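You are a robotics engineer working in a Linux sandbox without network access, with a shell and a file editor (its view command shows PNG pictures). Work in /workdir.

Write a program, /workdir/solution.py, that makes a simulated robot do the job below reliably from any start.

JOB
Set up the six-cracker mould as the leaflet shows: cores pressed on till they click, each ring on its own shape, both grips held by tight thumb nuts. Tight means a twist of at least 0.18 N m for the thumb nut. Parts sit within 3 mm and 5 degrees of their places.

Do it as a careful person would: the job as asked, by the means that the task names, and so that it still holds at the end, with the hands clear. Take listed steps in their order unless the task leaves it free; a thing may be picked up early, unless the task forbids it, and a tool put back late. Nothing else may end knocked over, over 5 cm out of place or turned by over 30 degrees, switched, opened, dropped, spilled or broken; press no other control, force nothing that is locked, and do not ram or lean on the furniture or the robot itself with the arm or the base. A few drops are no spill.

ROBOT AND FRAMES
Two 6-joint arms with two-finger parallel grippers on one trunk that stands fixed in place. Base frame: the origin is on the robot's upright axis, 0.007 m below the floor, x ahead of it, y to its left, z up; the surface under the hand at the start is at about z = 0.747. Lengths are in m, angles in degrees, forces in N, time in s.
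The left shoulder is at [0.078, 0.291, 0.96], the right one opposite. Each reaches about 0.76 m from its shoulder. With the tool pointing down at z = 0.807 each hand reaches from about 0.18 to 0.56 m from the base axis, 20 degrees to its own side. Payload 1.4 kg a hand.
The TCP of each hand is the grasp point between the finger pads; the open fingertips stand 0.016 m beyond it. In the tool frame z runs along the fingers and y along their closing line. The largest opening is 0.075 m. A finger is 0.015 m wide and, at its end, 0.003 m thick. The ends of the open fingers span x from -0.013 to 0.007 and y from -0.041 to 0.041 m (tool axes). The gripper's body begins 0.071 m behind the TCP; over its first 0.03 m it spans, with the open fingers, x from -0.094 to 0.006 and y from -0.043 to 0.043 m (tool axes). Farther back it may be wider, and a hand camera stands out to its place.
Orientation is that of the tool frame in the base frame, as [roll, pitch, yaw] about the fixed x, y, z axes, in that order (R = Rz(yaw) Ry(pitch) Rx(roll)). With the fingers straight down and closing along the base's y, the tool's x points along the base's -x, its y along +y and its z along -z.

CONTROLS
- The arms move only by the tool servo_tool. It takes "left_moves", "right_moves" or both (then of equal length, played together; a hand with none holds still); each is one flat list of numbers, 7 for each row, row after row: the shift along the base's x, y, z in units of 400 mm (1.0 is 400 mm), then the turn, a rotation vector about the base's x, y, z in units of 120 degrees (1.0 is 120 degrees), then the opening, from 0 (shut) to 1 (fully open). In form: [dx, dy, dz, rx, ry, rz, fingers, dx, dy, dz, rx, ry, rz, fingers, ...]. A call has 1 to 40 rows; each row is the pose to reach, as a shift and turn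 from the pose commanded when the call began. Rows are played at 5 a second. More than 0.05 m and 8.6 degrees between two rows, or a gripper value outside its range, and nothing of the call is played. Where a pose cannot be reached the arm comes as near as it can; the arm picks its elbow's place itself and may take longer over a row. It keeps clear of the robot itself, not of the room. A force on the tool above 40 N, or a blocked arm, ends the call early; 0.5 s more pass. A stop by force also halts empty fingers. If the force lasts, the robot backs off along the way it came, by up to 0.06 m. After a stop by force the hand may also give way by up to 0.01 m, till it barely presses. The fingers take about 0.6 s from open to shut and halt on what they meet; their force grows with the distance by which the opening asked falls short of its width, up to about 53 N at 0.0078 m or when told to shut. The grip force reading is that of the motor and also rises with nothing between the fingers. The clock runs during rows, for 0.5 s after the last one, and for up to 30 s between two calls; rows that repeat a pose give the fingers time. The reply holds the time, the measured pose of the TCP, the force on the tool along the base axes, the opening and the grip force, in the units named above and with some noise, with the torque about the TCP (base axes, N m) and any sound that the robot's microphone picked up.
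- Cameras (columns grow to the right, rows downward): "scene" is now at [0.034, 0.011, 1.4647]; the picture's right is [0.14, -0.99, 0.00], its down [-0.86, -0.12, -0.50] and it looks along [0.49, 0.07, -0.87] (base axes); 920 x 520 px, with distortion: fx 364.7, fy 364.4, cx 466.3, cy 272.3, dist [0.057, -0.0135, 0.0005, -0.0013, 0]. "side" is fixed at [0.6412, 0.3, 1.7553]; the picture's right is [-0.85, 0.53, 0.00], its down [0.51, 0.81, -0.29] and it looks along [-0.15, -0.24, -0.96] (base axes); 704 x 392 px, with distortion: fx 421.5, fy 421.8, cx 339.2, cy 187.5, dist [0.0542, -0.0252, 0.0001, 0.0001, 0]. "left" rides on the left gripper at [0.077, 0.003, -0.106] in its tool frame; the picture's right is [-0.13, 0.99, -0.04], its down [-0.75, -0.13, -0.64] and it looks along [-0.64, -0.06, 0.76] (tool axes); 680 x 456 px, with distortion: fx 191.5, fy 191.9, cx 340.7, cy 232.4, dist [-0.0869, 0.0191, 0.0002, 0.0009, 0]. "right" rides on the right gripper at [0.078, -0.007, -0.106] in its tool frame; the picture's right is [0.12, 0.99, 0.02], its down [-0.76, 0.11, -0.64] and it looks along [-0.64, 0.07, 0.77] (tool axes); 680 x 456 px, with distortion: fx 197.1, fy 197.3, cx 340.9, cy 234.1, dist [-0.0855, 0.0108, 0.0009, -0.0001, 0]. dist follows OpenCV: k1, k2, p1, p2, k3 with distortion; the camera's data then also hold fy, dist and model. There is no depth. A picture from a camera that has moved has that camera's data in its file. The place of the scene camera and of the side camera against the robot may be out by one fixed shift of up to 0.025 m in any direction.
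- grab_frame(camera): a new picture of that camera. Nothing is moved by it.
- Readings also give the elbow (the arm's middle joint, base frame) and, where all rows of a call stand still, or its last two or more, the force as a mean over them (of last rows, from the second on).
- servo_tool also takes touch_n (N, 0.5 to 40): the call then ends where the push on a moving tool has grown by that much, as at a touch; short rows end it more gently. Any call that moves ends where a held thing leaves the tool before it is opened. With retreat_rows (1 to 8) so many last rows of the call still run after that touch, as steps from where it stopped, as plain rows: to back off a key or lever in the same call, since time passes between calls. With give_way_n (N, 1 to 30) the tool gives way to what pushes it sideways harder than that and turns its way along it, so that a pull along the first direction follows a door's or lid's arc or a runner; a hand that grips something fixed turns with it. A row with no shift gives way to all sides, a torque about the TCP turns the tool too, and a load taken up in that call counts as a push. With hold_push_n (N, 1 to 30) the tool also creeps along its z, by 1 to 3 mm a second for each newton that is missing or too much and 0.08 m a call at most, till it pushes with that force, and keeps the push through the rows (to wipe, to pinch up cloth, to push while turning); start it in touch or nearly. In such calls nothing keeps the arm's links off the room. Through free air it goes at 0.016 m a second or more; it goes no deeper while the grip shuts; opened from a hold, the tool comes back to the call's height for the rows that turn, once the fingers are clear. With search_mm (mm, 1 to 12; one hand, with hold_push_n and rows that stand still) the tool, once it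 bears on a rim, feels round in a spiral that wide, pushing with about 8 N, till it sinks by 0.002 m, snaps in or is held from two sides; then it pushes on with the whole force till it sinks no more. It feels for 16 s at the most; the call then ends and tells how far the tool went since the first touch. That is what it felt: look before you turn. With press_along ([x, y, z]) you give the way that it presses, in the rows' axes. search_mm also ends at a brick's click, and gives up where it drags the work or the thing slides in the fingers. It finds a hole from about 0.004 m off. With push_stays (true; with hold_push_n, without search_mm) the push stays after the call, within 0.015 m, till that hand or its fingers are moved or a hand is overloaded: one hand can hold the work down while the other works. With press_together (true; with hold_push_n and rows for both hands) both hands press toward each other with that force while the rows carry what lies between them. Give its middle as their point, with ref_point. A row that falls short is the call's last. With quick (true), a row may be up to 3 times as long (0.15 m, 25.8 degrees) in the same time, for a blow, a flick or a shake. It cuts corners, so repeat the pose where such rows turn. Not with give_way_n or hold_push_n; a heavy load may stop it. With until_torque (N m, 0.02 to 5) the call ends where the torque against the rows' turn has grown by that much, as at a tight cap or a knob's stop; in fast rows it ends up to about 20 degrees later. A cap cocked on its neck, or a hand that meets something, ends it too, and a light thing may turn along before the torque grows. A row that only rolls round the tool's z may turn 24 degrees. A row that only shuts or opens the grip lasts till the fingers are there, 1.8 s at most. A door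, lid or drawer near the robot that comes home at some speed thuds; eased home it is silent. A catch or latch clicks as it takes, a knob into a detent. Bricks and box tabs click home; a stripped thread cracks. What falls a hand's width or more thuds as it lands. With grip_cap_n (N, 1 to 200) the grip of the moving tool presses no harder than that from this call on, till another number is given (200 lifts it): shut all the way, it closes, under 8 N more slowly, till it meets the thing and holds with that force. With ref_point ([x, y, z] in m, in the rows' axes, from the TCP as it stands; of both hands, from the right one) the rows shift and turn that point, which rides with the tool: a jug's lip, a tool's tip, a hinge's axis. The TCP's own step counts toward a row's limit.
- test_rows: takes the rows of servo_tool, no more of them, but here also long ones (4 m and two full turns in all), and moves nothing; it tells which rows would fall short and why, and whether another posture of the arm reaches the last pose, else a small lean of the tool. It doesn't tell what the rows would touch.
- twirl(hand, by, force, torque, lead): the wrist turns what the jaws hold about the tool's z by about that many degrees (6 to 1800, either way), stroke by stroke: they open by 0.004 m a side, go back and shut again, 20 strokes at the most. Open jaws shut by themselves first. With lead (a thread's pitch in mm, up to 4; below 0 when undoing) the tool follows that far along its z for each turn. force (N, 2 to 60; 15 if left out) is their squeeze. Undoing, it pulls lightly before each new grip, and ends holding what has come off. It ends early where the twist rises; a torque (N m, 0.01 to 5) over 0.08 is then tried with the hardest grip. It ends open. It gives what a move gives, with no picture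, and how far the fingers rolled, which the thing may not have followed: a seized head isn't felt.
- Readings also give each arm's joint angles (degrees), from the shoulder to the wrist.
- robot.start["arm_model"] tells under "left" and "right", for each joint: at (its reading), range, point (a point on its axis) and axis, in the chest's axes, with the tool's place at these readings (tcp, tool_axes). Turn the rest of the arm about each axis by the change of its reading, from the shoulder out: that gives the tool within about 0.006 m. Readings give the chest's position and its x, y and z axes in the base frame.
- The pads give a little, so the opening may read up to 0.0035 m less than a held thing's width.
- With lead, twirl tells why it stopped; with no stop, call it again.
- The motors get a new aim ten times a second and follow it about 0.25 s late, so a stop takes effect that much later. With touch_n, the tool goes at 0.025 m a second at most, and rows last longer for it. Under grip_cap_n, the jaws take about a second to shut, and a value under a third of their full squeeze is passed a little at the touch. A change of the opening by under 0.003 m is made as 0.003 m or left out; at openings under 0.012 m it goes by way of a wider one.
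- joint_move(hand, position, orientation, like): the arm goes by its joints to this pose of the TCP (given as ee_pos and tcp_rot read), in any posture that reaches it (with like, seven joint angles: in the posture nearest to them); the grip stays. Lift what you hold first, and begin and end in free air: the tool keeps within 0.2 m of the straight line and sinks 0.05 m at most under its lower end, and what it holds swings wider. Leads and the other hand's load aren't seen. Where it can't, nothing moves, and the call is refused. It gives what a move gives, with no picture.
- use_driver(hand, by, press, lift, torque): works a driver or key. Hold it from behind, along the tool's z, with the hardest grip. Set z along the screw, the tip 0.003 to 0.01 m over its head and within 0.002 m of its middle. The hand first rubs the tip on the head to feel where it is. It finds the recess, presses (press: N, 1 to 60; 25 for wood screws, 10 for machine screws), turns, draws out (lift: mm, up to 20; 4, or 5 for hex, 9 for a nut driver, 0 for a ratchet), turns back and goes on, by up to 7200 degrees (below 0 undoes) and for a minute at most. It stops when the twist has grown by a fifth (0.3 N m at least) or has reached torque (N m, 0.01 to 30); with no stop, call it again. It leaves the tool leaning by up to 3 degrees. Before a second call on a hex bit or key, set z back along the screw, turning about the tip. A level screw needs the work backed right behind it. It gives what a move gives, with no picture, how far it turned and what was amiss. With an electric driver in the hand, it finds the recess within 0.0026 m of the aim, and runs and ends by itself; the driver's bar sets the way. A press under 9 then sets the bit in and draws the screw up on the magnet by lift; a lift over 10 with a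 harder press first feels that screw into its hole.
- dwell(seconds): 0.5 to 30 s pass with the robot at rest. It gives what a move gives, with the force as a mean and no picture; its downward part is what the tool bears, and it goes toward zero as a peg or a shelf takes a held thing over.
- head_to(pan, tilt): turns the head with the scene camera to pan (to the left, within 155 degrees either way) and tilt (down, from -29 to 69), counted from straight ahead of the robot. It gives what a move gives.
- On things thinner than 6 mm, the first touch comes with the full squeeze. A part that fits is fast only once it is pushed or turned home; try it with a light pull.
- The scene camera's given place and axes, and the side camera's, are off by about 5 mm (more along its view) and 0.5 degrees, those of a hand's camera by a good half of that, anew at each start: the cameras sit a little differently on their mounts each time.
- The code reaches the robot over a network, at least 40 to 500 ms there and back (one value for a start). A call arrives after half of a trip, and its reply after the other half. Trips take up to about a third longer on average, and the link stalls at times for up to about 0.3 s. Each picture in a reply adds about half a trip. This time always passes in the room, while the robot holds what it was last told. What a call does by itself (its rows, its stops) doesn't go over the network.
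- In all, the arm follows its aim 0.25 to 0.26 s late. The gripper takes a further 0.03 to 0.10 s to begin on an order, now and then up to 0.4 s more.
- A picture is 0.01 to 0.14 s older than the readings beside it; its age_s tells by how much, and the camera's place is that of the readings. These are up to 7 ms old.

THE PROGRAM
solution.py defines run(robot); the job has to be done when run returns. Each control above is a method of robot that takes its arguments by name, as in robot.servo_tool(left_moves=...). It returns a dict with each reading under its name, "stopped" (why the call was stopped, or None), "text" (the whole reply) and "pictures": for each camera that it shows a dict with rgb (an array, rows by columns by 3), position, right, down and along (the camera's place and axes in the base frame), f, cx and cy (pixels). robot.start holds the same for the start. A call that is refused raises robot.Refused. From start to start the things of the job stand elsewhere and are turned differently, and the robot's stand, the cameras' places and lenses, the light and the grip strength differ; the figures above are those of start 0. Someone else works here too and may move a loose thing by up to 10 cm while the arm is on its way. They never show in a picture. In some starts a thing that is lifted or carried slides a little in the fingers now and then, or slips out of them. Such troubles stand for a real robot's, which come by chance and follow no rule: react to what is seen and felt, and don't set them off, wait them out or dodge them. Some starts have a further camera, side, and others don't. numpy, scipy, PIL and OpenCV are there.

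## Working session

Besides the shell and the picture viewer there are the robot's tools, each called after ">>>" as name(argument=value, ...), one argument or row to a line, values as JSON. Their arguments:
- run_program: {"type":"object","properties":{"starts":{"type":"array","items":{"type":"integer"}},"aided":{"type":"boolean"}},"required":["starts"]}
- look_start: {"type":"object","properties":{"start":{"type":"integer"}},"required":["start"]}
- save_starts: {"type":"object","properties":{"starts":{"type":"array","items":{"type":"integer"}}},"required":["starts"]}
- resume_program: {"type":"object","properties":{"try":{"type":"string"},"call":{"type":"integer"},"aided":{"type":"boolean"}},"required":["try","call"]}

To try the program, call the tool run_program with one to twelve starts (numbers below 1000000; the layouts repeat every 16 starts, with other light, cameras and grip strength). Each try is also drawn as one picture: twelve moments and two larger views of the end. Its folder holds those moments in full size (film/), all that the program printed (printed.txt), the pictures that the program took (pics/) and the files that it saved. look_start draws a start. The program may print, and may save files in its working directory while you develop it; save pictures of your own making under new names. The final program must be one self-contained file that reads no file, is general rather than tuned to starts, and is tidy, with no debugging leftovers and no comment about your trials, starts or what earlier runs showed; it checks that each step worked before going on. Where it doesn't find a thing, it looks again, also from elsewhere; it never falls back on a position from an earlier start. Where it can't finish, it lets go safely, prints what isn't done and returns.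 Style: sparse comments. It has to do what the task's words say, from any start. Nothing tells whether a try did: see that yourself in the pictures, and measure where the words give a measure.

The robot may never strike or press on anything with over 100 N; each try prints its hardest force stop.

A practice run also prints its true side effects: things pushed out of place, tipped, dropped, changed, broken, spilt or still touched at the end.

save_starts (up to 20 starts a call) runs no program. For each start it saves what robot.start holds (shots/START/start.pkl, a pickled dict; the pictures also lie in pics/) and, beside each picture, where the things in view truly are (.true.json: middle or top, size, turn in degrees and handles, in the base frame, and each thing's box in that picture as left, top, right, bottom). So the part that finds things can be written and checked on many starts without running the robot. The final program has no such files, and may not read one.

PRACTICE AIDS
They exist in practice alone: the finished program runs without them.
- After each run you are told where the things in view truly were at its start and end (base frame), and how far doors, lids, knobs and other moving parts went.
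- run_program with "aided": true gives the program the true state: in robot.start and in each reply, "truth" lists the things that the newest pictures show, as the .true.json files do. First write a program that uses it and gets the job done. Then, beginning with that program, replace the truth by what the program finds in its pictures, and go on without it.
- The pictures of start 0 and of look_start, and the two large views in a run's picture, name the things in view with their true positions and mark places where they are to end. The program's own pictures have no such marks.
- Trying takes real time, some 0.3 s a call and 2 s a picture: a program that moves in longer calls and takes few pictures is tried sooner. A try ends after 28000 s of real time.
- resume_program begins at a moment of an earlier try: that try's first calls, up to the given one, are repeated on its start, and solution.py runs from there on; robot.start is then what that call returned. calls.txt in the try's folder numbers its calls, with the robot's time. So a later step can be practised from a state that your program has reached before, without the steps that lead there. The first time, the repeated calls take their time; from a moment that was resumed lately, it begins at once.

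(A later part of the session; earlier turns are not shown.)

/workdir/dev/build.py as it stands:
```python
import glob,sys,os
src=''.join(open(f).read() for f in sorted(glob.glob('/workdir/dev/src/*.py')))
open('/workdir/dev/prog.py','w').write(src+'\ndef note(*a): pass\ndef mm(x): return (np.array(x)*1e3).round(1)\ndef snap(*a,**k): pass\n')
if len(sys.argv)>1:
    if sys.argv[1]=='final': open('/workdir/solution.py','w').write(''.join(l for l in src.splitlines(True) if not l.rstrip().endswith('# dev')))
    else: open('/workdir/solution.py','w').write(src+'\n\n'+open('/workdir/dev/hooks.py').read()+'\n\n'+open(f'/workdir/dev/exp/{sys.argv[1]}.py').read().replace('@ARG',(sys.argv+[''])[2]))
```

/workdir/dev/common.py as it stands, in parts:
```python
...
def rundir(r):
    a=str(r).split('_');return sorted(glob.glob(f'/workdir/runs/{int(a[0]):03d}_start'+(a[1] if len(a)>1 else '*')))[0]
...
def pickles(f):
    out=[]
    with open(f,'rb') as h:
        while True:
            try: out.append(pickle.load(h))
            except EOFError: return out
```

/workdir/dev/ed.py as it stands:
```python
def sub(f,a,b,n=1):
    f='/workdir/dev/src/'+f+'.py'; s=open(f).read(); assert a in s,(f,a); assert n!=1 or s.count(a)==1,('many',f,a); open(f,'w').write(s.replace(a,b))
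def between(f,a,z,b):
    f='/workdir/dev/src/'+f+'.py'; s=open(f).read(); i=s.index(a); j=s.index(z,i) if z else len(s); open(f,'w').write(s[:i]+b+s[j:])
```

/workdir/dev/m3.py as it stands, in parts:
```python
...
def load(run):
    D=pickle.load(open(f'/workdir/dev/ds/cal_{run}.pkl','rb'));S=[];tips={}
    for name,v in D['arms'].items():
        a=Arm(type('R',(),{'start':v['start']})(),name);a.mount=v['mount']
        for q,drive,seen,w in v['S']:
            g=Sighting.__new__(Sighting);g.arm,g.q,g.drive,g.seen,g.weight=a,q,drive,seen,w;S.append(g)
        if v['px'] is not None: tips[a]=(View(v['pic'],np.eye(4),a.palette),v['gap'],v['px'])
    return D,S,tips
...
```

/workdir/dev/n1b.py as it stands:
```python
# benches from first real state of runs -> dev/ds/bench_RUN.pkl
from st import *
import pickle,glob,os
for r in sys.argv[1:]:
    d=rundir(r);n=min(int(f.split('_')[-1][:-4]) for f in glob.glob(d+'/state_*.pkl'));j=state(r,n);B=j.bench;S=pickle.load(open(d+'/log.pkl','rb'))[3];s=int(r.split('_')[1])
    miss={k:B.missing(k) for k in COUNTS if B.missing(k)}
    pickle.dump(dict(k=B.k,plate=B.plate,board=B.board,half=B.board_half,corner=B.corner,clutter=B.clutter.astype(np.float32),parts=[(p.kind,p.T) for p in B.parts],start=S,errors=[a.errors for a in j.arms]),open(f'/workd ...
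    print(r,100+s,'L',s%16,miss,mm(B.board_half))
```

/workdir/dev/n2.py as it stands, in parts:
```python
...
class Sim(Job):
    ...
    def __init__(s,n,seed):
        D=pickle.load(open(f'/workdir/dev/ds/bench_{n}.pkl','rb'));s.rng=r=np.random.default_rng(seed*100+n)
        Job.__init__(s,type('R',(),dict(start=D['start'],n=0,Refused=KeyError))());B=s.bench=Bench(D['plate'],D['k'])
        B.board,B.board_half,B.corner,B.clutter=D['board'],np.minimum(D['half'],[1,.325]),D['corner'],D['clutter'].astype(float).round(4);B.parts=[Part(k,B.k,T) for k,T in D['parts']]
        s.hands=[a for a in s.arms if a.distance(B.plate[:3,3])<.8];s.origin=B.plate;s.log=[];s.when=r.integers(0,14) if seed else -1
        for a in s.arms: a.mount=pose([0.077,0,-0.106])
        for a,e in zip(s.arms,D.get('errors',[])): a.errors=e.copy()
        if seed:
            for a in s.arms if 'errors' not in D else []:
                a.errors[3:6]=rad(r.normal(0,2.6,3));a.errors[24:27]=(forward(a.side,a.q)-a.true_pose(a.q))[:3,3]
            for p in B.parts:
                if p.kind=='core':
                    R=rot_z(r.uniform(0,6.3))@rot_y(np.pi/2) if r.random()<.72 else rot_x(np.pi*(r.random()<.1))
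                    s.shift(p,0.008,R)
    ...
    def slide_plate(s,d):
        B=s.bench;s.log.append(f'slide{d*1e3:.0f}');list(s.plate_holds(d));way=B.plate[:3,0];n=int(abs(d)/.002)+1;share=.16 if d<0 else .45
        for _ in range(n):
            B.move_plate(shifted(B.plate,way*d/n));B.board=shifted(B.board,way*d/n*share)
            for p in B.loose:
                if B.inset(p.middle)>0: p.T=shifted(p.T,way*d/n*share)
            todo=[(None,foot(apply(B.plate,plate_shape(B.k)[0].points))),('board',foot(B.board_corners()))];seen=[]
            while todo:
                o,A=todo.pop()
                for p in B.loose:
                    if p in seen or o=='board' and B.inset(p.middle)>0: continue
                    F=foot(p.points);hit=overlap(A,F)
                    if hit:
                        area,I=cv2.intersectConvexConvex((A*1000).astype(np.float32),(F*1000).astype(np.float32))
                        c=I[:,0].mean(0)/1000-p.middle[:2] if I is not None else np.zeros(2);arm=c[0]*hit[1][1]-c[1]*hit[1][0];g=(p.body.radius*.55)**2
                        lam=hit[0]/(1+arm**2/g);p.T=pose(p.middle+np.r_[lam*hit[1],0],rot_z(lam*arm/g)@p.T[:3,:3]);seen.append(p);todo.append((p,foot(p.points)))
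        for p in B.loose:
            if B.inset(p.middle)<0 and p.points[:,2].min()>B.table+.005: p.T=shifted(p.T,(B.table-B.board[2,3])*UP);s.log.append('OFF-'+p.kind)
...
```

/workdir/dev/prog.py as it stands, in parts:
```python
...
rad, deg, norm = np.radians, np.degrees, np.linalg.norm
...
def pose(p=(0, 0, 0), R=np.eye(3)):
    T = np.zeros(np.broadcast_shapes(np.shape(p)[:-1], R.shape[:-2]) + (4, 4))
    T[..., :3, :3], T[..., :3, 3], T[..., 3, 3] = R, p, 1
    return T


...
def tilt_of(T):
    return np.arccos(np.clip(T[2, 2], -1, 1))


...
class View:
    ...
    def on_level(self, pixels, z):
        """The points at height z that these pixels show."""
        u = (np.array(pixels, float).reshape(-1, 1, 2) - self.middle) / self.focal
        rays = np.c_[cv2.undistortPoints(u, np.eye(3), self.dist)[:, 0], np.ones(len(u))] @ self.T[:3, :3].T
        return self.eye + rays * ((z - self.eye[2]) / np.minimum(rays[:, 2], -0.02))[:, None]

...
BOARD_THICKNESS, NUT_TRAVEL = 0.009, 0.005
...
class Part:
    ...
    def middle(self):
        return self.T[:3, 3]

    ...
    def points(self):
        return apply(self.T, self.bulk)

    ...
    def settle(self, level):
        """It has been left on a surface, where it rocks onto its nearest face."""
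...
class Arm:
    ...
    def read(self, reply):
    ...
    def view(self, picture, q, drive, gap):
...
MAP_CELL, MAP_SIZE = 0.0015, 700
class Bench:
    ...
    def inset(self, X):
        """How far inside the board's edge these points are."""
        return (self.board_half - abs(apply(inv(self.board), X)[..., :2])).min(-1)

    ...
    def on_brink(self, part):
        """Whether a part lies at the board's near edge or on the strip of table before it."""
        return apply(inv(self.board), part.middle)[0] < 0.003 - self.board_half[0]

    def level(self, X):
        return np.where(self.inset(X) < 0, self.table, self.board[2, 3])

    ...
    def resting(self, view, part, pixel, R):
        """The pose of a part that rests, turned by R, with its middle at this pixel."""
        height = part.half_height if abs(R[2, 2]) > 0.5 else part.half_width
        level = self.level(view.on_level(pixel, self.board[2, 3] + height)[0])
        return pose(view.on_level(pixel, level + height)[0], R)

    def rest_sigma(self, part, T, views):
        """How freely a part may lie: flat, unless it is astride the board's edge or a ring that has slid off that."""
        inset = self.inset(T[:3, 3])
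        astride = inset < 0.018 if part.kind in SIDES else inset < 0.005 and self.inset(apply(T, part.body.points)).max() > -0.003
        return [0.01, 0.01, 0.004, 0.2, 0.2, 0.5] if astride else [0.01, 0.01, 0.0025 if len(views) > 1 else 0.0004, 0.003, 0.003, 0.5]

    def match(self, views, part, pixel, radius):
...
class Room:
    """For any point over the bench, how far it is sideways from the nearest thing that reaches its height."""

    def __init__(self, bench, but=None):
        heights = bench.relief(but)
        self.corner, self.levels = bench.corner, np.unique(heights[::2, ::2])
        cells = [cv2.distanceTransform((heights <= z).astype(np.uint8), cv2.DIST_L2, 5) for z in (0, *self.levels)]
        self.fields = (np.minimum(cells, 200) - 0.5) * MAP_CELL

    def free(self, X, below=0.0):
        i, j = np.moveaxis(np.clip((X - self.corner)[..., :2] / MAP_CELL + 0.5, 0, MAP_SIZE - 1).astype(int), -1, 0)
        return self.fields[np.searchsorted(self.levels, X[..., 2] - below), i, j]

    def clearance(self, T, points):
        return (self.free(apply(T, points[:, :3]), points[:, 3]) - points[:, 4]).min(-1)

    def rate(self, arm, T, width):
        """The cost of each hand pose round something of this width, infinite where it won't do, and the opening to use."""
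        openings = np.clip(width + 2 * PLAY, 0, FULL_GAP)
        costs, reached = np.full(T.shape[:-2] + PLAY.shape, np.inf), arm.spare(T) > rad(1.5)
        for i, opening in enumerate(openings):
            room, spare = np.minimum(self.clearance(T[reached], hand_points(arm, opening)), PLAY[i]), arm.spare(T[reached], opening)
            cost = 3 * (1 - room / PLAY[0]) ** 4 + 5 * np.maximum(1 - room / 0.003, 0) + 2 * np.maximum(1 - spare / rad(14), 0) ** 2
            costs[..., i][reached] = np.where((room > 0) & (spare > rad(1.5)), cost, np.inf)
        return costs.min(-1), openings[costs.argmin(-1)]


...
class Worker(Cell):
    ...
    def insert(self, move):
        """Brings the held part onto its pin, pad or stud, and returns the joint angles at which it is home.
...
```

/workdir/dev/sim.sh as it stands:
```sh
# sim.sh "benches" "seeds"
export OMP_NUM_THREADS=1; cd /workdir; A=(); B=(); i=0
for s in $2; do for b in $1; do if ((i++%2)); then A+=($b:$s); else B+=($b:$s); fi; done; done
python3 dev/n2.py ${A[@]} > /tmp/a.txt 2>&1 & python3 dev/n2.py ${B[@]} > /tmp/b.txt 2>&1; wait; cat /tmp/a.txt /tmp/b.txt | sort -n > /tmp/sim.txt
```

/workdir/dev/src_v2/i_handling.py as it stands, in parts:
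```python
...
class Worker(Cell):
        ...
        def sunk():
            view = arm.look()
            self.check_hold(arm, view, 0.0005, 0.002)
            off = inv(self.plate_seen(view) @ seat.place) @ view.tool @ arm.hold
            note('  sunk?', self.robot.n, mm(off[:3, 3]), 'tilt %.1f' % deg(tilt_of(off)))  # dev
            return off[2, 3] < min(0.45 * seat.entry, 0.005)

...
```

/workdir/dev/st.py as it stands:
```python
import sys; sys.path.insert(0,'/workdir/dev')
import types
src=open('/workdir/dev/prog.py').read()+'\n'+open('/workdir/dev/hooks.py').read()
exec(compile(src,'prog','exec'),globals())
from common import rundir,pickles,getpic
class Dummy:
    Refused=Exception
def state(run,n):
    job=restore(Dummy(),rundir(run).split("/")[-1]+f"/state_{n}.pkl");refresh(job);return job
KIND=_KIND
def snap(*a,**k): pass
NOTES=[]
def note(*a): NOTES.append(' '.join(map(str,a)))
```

```bash
cd /workdir/dev && python3 - <<'E'
from ed import *
sub('g_plan','''    """For any point over the bench, how far it is sideways from the nearest thing that reaches its height."""
''','''    """For any point over the bench, how far it is sideways from the nearest thing that reaches its height.

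    One part may be left out. Where a hand sees that part sunk into the board, it sees all round it as much lower."""
''')
sub('g_plan','''        self.fields = (np.minimum(cells, 200) - 0.5) * MAP_CELL
''','''        self.fields = (np.minimum(cells, 200) - 0.5) * MAP_CELL
        if but:
            self.levels -= np.clip(bench.level(but.middle) + 0.0005 - but.points[:, 2].min(), 0, 0.004)
''')
sub('f_bench','''        level = self.level(view.on_level(pixel, self.board[2, 3] + height)[0])
        return pose(view.on_level(pixel, level + height)[0], R)
''','''        beyond = -self.inset(view.on_level(pixel, self.board[2, 3] + height)[0]) / part.half_width
        drop = self.k * BOARD_THICKNESS * np.interp(beyond + 0.8 * (part.kind == "core" and beyond > 0), (0, 0.9, 1.2), (0, 0.5, 1))
        return pose(view.on_level(pixel, self.board[2, 3] + height - drop)[0], R)
''')
sub('f_bench','''        return [0.01, 0.01, 0.004, 0.2, 0.2, 0.5] if astride else [0.01, 0.01, 0.0025 if len(views) > 1 else 0.0004, 0.003, 0.003, 0.5]
''','''        height, tilt = (0.0025 if len(views) > 1 else 0.0004) + 0.0012 * astride, 0.2 if astride else 0.003
        return [0.01, 0.01, height, tilt, tilt, 0.5]
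''')
s=open('n2.py').read()
s=s.replace("o=='board' and B.inset(p.middle)>0","o=='board' and not (B.on_brink(p) and B.inset(p.middle)<0)")
s=s.replace("        s.hands=[a","        for p in B.parts:\n            if B.inset(p.middle)>.002 and (p.lying or tilt_of(p.T)<.1): p.settle(B.board[2,3])\n        s.hands=[a",1)
open('n2.py','w').write(s)
E
cd ..; python3 dev/build.py;  bash dev/sim.sh "116 118 120 102 104 133 146 147" 0; cat /tmp/sim.txt
```

```text
102:0 ok 6s  c5 c2 c3 t15/154 t15/154
104:0 ok 11s  c5 c2 c3 ce5 c2 c2 c3 t20/140 t15/154
116:0 ok 13s  c5 c3 c5 c2 c3 c5 c2 y3 t20/154 t15/154
118:0 FAIL no part for the near right green ring can be had 7s 4 c5 c2 c3
120:0 ok 9s  c2 c2 ce5 c2 c2 t25/154 t15/154
133:0 ok 9s  c2 c5 c2 c3 c4 ce6 slide-100 c2 c3 wall684 slide30 slide-20 t25/154 t45/126 slide80
146:0 FAIL a green ring is out of reach 8s 4 ce5 c2 c2 c2 c2 c3 slide-110 p4 wall697 wall777 wall777 wall777 wall777
147:0 ok 11s  c2 c4 ce5 c6 c2 c6 slide-120 c5! c3 ce5 c3 g3 wall701 P3 slide30 t35/126 t35/112 slide80
```

```bash
cd /workdir && OMP_NUM_THREADS=1 python3 dev/n2.py 118:0 146:0 v3; cat > /tmp/q.py <<'E'
import sys;sys.path.insert(0,'/workdir/dev')
from st import *
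import pickle,glob
D=pickle.load(open('/workdir/dev/ds/bench_146.pkl','rb'))
print([(k,T[:3,3].round(3)) for k,T in D['parts'] if k in('green','yellow')],D['plate'][:3,3]);print(deg(D['errors'][1][:6]))
d=rundir('33_46')
for n in sorted(int(f.split('_')[-1][:-4]) for f in glob.glob(d+'/state_*.pkl'))[::3]:
    j=state('33_46',n);print(n,[(p.middle.round(3),int(deg(tilt_of(p.T)))) for p in j.bench.parts if p.kind=='green'],j.bench.plate[:3,3],j.bench.board[:2,3])
L=pickles(d+'/log.pkl')
for n,name,k,r in L[::-1]:
    t=[t for t in r.get('truth') or [] if t['name']=='square ring' and t['centre'][0]>.7]
    if t: print(n,t);break
E
python3 /tmp/q.py; ls dev/ds; cat dev/m8.py | head -30
```

```text
118:0 FAIL no part for the near right green ring can be had 7s 4 c5 c2 c3
TROUBLE 15 no part for the near right green ring can be had ['advance']
MOVE 16 green [197.6 591.7 748.8] tilt 0 cost inf False
TROUBLE 16 no part for the near right green ring can be had ['advance']
146:0 FAIL a green ring is out of reach 7s 4 ce5 c2 c2 c2 c2 c3 slide-110 p4 wall697 wall777 wall777 wall777 wall777
TROUBLE 20 a green ring is out of reach ['advance', 'free', 'fetch', 'by_wall']
MOVE 21 green [ 812.  -104.3  737.3] tilt 11 cost inf False
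TROUBLE 21 a green ring is out of reach ['advance', 'free', 'fetch', 'by_wall']
[('green', array([ 0.812, -0.104,  0.737])), ('green', array([0.508, 0.334, 0.746])), ('yellow', array([0.755, 0.364, 0.737])), ('yellow', array([ 0.708, -0.164,  0.746]))] [0.6674 0.1094 0.7584]
[ 1.0822  0.0006  1.1561 -6.6937 -0.8843  1.3126]
59 [(array([ 0.812, -0.104,  0.737]), 10), (array([0.508, 0.334, 0.746]), 0)] [0.6674 0.1094 0.7584] [0.5945 0.099 ]
154 [(array([ 0.812, -0.104,  0.737]), 11), (array([0.508, 0.334, 0.746]), 0)] [0.6674 0.1094 0.7584] [0.5945 0.099 ]
212 [(array([ 0.812, -0.105,  0.737]), 11), (array([0.508, 0.334, 0.746]), 0)] [0.6676 0.1094 0.7584] [0.5946 0.099 ]
287 [(array([ 0.805, -0.104,  0.738]), 7), (array([0.491, 0.332, 0.746]), 0)] [0.5543 0.093  0.7584] [0.5695 0.0956]
337 [(array([ 0.805, -0.104,  0.738]), 7), (array([0.491, 0.332, 0.746]), 0)] [0.5543 0.093  0.7584] [0.5695 0.0956]
395 [(array([ 0.805, -0.104,  0.738]), 7), (array([0.491, 0.332, 0.746]), 0)] [0.5543 0.093  0.7584] [0.5696 0.0956]
432 [(array([ 0.805, -0.104,  0.738]), 6), (array([0.491, 0.332, 0.746]), 0)] [0.5544 0.0931 0.7584] [0.5696 0.0956]
440 [{'name': 'square ring', 'centre': [0.785, -0.125, 0.747], 'size': [0.053, 0.053, 0.02], 'yaw': -34.0, 'tilt': 8, 'foot_top_z': [0.732, 0.762]}]
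21_58.pkl
bench_0.pkl
bench_1.pkl
bench_10.pkl
bench_100.pkl
bench_101.pkl
bench_102.pkl
bench_104.pkl
bench_105.pkl
bench_106.pkl
bench_108.pkl
bench_11.pkl
bench_111.pkl
bench_112.pkl
bench_113.pkl
bench_116.pkl
bench_118.pkl
bench_119.pkl
bench_12.pkl
bench_120.pkl
bench_121.pkl
bench_129.pkl
bench_13.pkl
bench_133.pkl
bench_134.pkl
bench_135.pkl
bench_137.pkl
bench_14.pkl
bench_140.pkl
bench_143.pkl
bench_146.pkl
bench_147.pkl
bench_15.pkl
bench_16.pkl
bench_17.pkl
bench_19.pkl
bench_2.pkl
bench_20.pkl
bench_21.pkl
bench_22.pkl
bench_23.pkl
bench_24.pkl
bench_25.pkl
bench_26.pkl
bench_27.pkl
bench_28.pkl
bench_29.pkl
bench_3.pkl
bench_30.pkl
bench_31.pkl
bench_4.pkl
bench_5.pkl
bench_6.pkl
bench_7.pkl
bench_8.pkl
bench_9.pkl
cal_31_1.pkl
cal_31_11.pkl
cal_31_12.pkl
cal_31_2.pkl
cal_31_4.pkl
cal_31_5.pkl
cal_31_6.pkl
cal_31_8.pkl
cal_33_33.pkl
cal_33_34.pkl
cal_33_35.pkl
cal_33_37.pkl
cal_33_40.pkl
cal_33_43.pkl
cal_33_46.pkl
cal_33_47.pkl
from m4 import *
def true_pose(self,q,drive=0):
    e=self.errors[24:]
    T=forward(self.side,q+self.joint_error(q,drive)+e[6:12]*(q-rad([25,35,75,45,0,0])))@pose(e[12:15])
    T=shifted(T,rot_z(self.side*q[0])@(e[15:18]+rot_y(q[1])@e[18:21]+rot_y(q[1]+q[2])@e[21:24]))
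    return pose(self.root+e[:3],rot(e[3:6]))@pose(-self.root)@T
Arm.true_pose=true_pose
mean=np.r_[ARM_MEAN,np.zeros(24)];sig=np.r_[ARM_SIGMA,[.015]*3,rad([.5,.5,1e-3]),[1e-6]*18];sig[3]=rad(4)
for i in range(30,48):
    D,S,tips=load('33_46');s=sig.copy();s[i]=.02
    x,arms,c,e,sd=cal(D,S,tips,mean,s,true=True);a=arms[1]
    print(i,np.round(c),a.errors[i].round(4),deg(a.errors[:6]).round(1),mm(a.errors[24:27]).round(),mm(a.errors[6:9]))
```

View /workdir/dev/t.png

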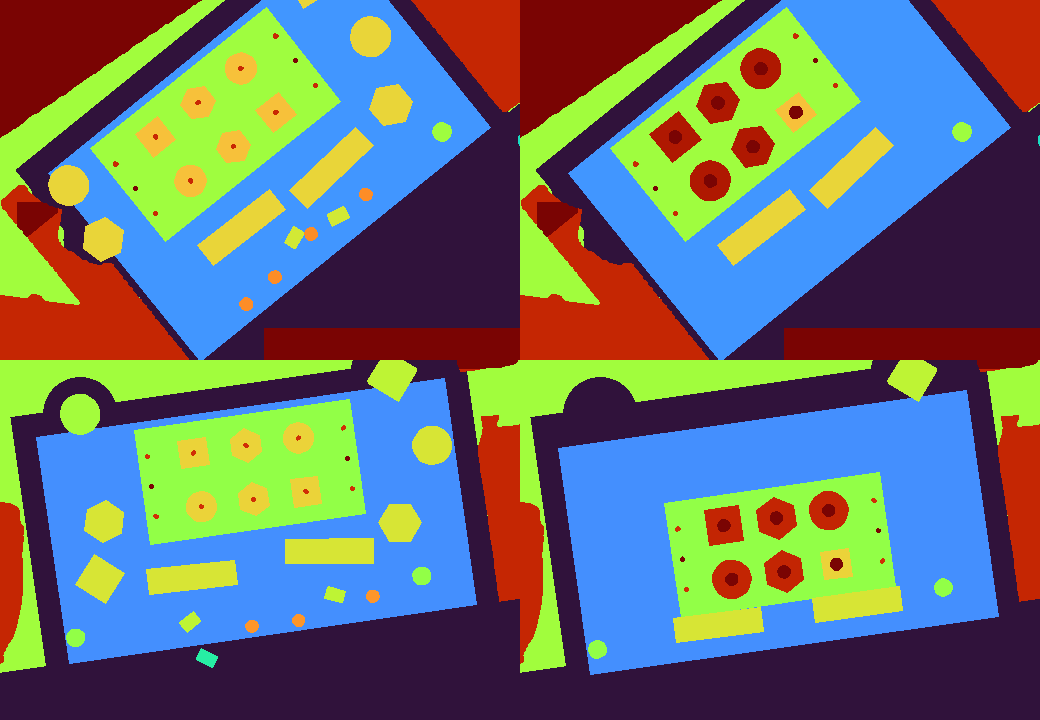

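```bash
cd /workdir && cat dev/m1.py; cat dev/m4.py | head -40; cat dev/m2.py | head -30
```

```text
# calibration quality per run: my frame vs truth
from st import *
import glob,re
for run in sys.argv[1:]:
    d=rundir(run); ns=sorted(int(f.split('_')[-1][:-4]) for f in glob.glob(d+'/state_*.pkl'))
    job=state(run,ns[0]); L=pickles(d+'/log.pkl'); T=[x for x in L if x[0]<=ns[0] and x[3].get('truth')][-1][3]['truth']
    g=[t for t in T if t['name']=='wooden grip'][0]; pl=[t for t in T if 'plate' in t['name']]
    notes=open(d+'/notes.txt').read()
    print(run,'k %.3f true %.3f'%(job.bench.k,max(g['size'])/0.13),'plate',mm(job.bench.plate[:3,3]),deg(yaw_of(job.bench.plate)).round(1),[ (p['centre'],p.get('turn')) for p in pl][:1], re.findall(r'calibration (\w+ \d+ \d+ \w+)',notes))
    for a in job.hands: print('   ',a.name,deg(a.errors[:6]).round(2),mm(a.errors[6:9]),deg(a.errors[9:12]).round(2),deg(a.errors[18:]).round(2))
    z=[];prev=''
    for l in notes.splitlines():
        if l.startswith('  landed') and prev.startswith('  locate'): z.append(float(re.findall(r'[-\d.]+',prev.split('[')[1].split(']')[0])[2]))
        prev=l
    print('    dz',np.round(z).astype(int).tolist())
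from m3 import *
import m3
def joint_error(self,q,drive):
    offset,_,backlash,bending=self.errors[:24].reshape(4,6)
    return offset-backlash*drive+bending*weight_torques(q)
def true_pose(self,q,drive=0):
    T=forward(self.side,q+self.joint_error(q,drive));e=self.errors[24:30]
    return pose(self.root+e[:3],rot(e[3:]))@pose(-self.root)@T
Arm.joint_error=joint_error;Arm.true_pose=true_pose
if __name__=='__main__':
  mean=np.r_[ARM_MEAN,np.zeros(6)];tilt=float(sys.argv[1])
  sig=np.r_[ARM_SIGMA,[.008]*3,rad([tilt,1e-3,1e-3])]
  for run in RUNS:
    D,S,tips=load(run)
    x,arms,c,e,sd=cal(D,S,tips,mean,sig,true=bool(D['truth']))
    for i,a in enumerate(arms): print(run.ljust(6),a.name[0],'%4.0f'%c[i],deg(a.errors[:6]).round(2),deg(a.errors[19:23]).round(2),mm(a.errors[24:27]),deg(a.errors[27]).round(2))
  print(deg(sd[5:11]).round(2),mm(sd[29:32]),deg(sd[32]))
# extract calibration sightings of logged runs -> dev/ds/cal_RUN.pkl (with true plate pose from seated cores)
from st import *
import glob,pickle,os
class Rep:
    Refused=Exception
    def __init__(s,run):
        s.run=run; s.L=pickles(rundir(run)+'/log.pkl'); s.start=s.L[0][3]; s.n=0
def aims(L,name,side):
    out={};aim=None
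    a=Arm(type('R',(),{'start':L[0][3]})(),name); aim=a.q.copy()
    for n,call,k,r in L[1:]:
        if 'refused' in r: continue
        if call=='joint_move' and k['hand']==name: aim=a.q.copy()
        if call=='servo_tool' and name+'_moves' in k:
            row=np.array(k[name+'_moves'][-7:]); T=twisted(forward(side,aim),np.r_[row[:3]*.4,rad(row[3:6]*120)]); aim=inverse(side,T)
        if 'left_ee_pos' in r: a.read(r)
        a.aim=aim; out[n]=(a.q.copy(),a.drive,a.gap)
        if n>80: break
    return a,out
for run in sys.argv[1:]:
    d=rundir(run); ns=sorted(int(f.split('_')[-1][:-4]) for f in glob.glob(d+'/state_*.pkl')); L=pickles(d+'/log.pkl')
    notes=open(d+'/notes.txt').read().splitlines()
    last=None
    for l in notes:
        if l.startswith('slide') or l.startswith('draw'): break
        if l.startswith('STATE') and int(l.split()[2])>=1 and (last is None or last[1]<4): last=(int(l.split()[1]),int(l.split()[2]))
    truth=None
    if last:
        try:
            job=restore(Dummy(),d.split('/')[-1]+f'/state_{last[0]}.pkl')
```

```bash
cd /workdir/dev && python3 - <<'E'
from ed import *
sub('g_plan','''        cells = [cv2.distanceTransform((heights <= z).astype(np.uint8), cv2.DIST_L2, 5) for z in (0, *self.levels)]
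        self.fields = (np.minimum(cells, 200) - 0.5) * MAP_CELL
''','''        cells = (cv2.distanceTransform((heights <= z).astype(np.uint8), cv2.DIST_L2, 5) for z in (0, *self.levels))
        self.fields = np.array([cv2.convertScaleAbs(np.minimum(distances, 85), alpha=3) for distances in cells])
''')
sub('g_plan','''        return self.fields[np.searchsorted(self.levels, X[..., 2] - below), i, j]
''','''        return (self.fields[np.searchsorted(self.levels, X[..., 2] - below), i, j] / 3 - 0.5) * MAP_CELL
''')
E
cd ..; python3 dev/build.py; time bash dev/sim.sh "100 113 116 119 120 121 129 101 111 112 102 104 105 106 108 133 134 135 137 140 143 147" "1 2 3 4"; grep -c " ok" /tmp/sim.txt; grep -v " ok" /tmp/sim.txt; grep -E "ok [0-9]+s [0-9]|!|OFF" /tmp/sim.txt
```

```text
87
120:3 FAIL no part for the far left green ring can be had 8s 4 c5 c2 c2 c3 c2
100:2 ok 12s  ce8! c2 c3 c5 c2 ce5 c2 y3 t25/154 t15/154
100:4 ok 9s  ce7 c3 c2 c3 c4! y3 t25/154 t15/154
104:1 ok 10s  c4 C6! c3 c5 c2 c2 c2 t20/140 t15/154
104:2 ok 11s  c5 c2 c2 c2 c2 ce5 c2 G7! t20/140 t15/154
108:1 ok 8s 1 c7! c2 n2 c4 c2 c4 slide-90 G9@50 p3 y4 slide30 Gr5@45 slide-60 t15/154 t40/112 slide110
108:4 ok 7s  ce5 c2 n2 ce5 c2 c3 c5! slide-90 c3 G9@50 p3 y5 slide30 slide-60 t15/154 t40/112 slide110
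113:4 ok 11s  c5 c3 ce5 c2 c3 c8! c2 c4 c2 wall688 t25/126 t15/154
116:2 ok 9s  ce8! c2 c2 ce5 c2 y3 t20/154 t15/154
116:4 ok 12s  c3 c3 c4 c4 c2 c9! c2 c2 y3 t20/154 t15/154
119:1 ok 10s  c5! c5 c2 c3 c2 c2 c2 slide-30 c3 t15/154 t40/126 slide20
120:1 ok 9s  c4 c3 c3 ce5 c2 c2 G5! t25/154 t15/154
120:2 ok 10s  c4 c2 c2 c2 ce8! c2 ce5 c2 t25/154 t15/154
133:3 ok 8s  c2 c5 c2 c3 c12! c3 c2 slide-100 c2 wall684 slide30 slide-20 t25/154 t45/126 slide80
137:1 ok 8s  c3 c5 n2 c3 c3 c3 c3 slide-120 c8! c3 c3 y3 wall703 slide30 slide-25 t25/140 t40/112 slide105
140:2 ok 8s  c7! c2 c2 n2 ce5 c2 c2 c2 slide-90 c3 g4 p3 y5 slide30 slide-60 t15/154 t40/112 slide110
real	6m32.747s
user	12m22.595s
sys	0m9.797s
```

```bash
cd /workdir
python3 dev/build.py full "{'limit':5400,'troubles':5}"; rm -rf dev/src_v6; cp -r dev/src dev/src_v6
```

```text
(no output)
```

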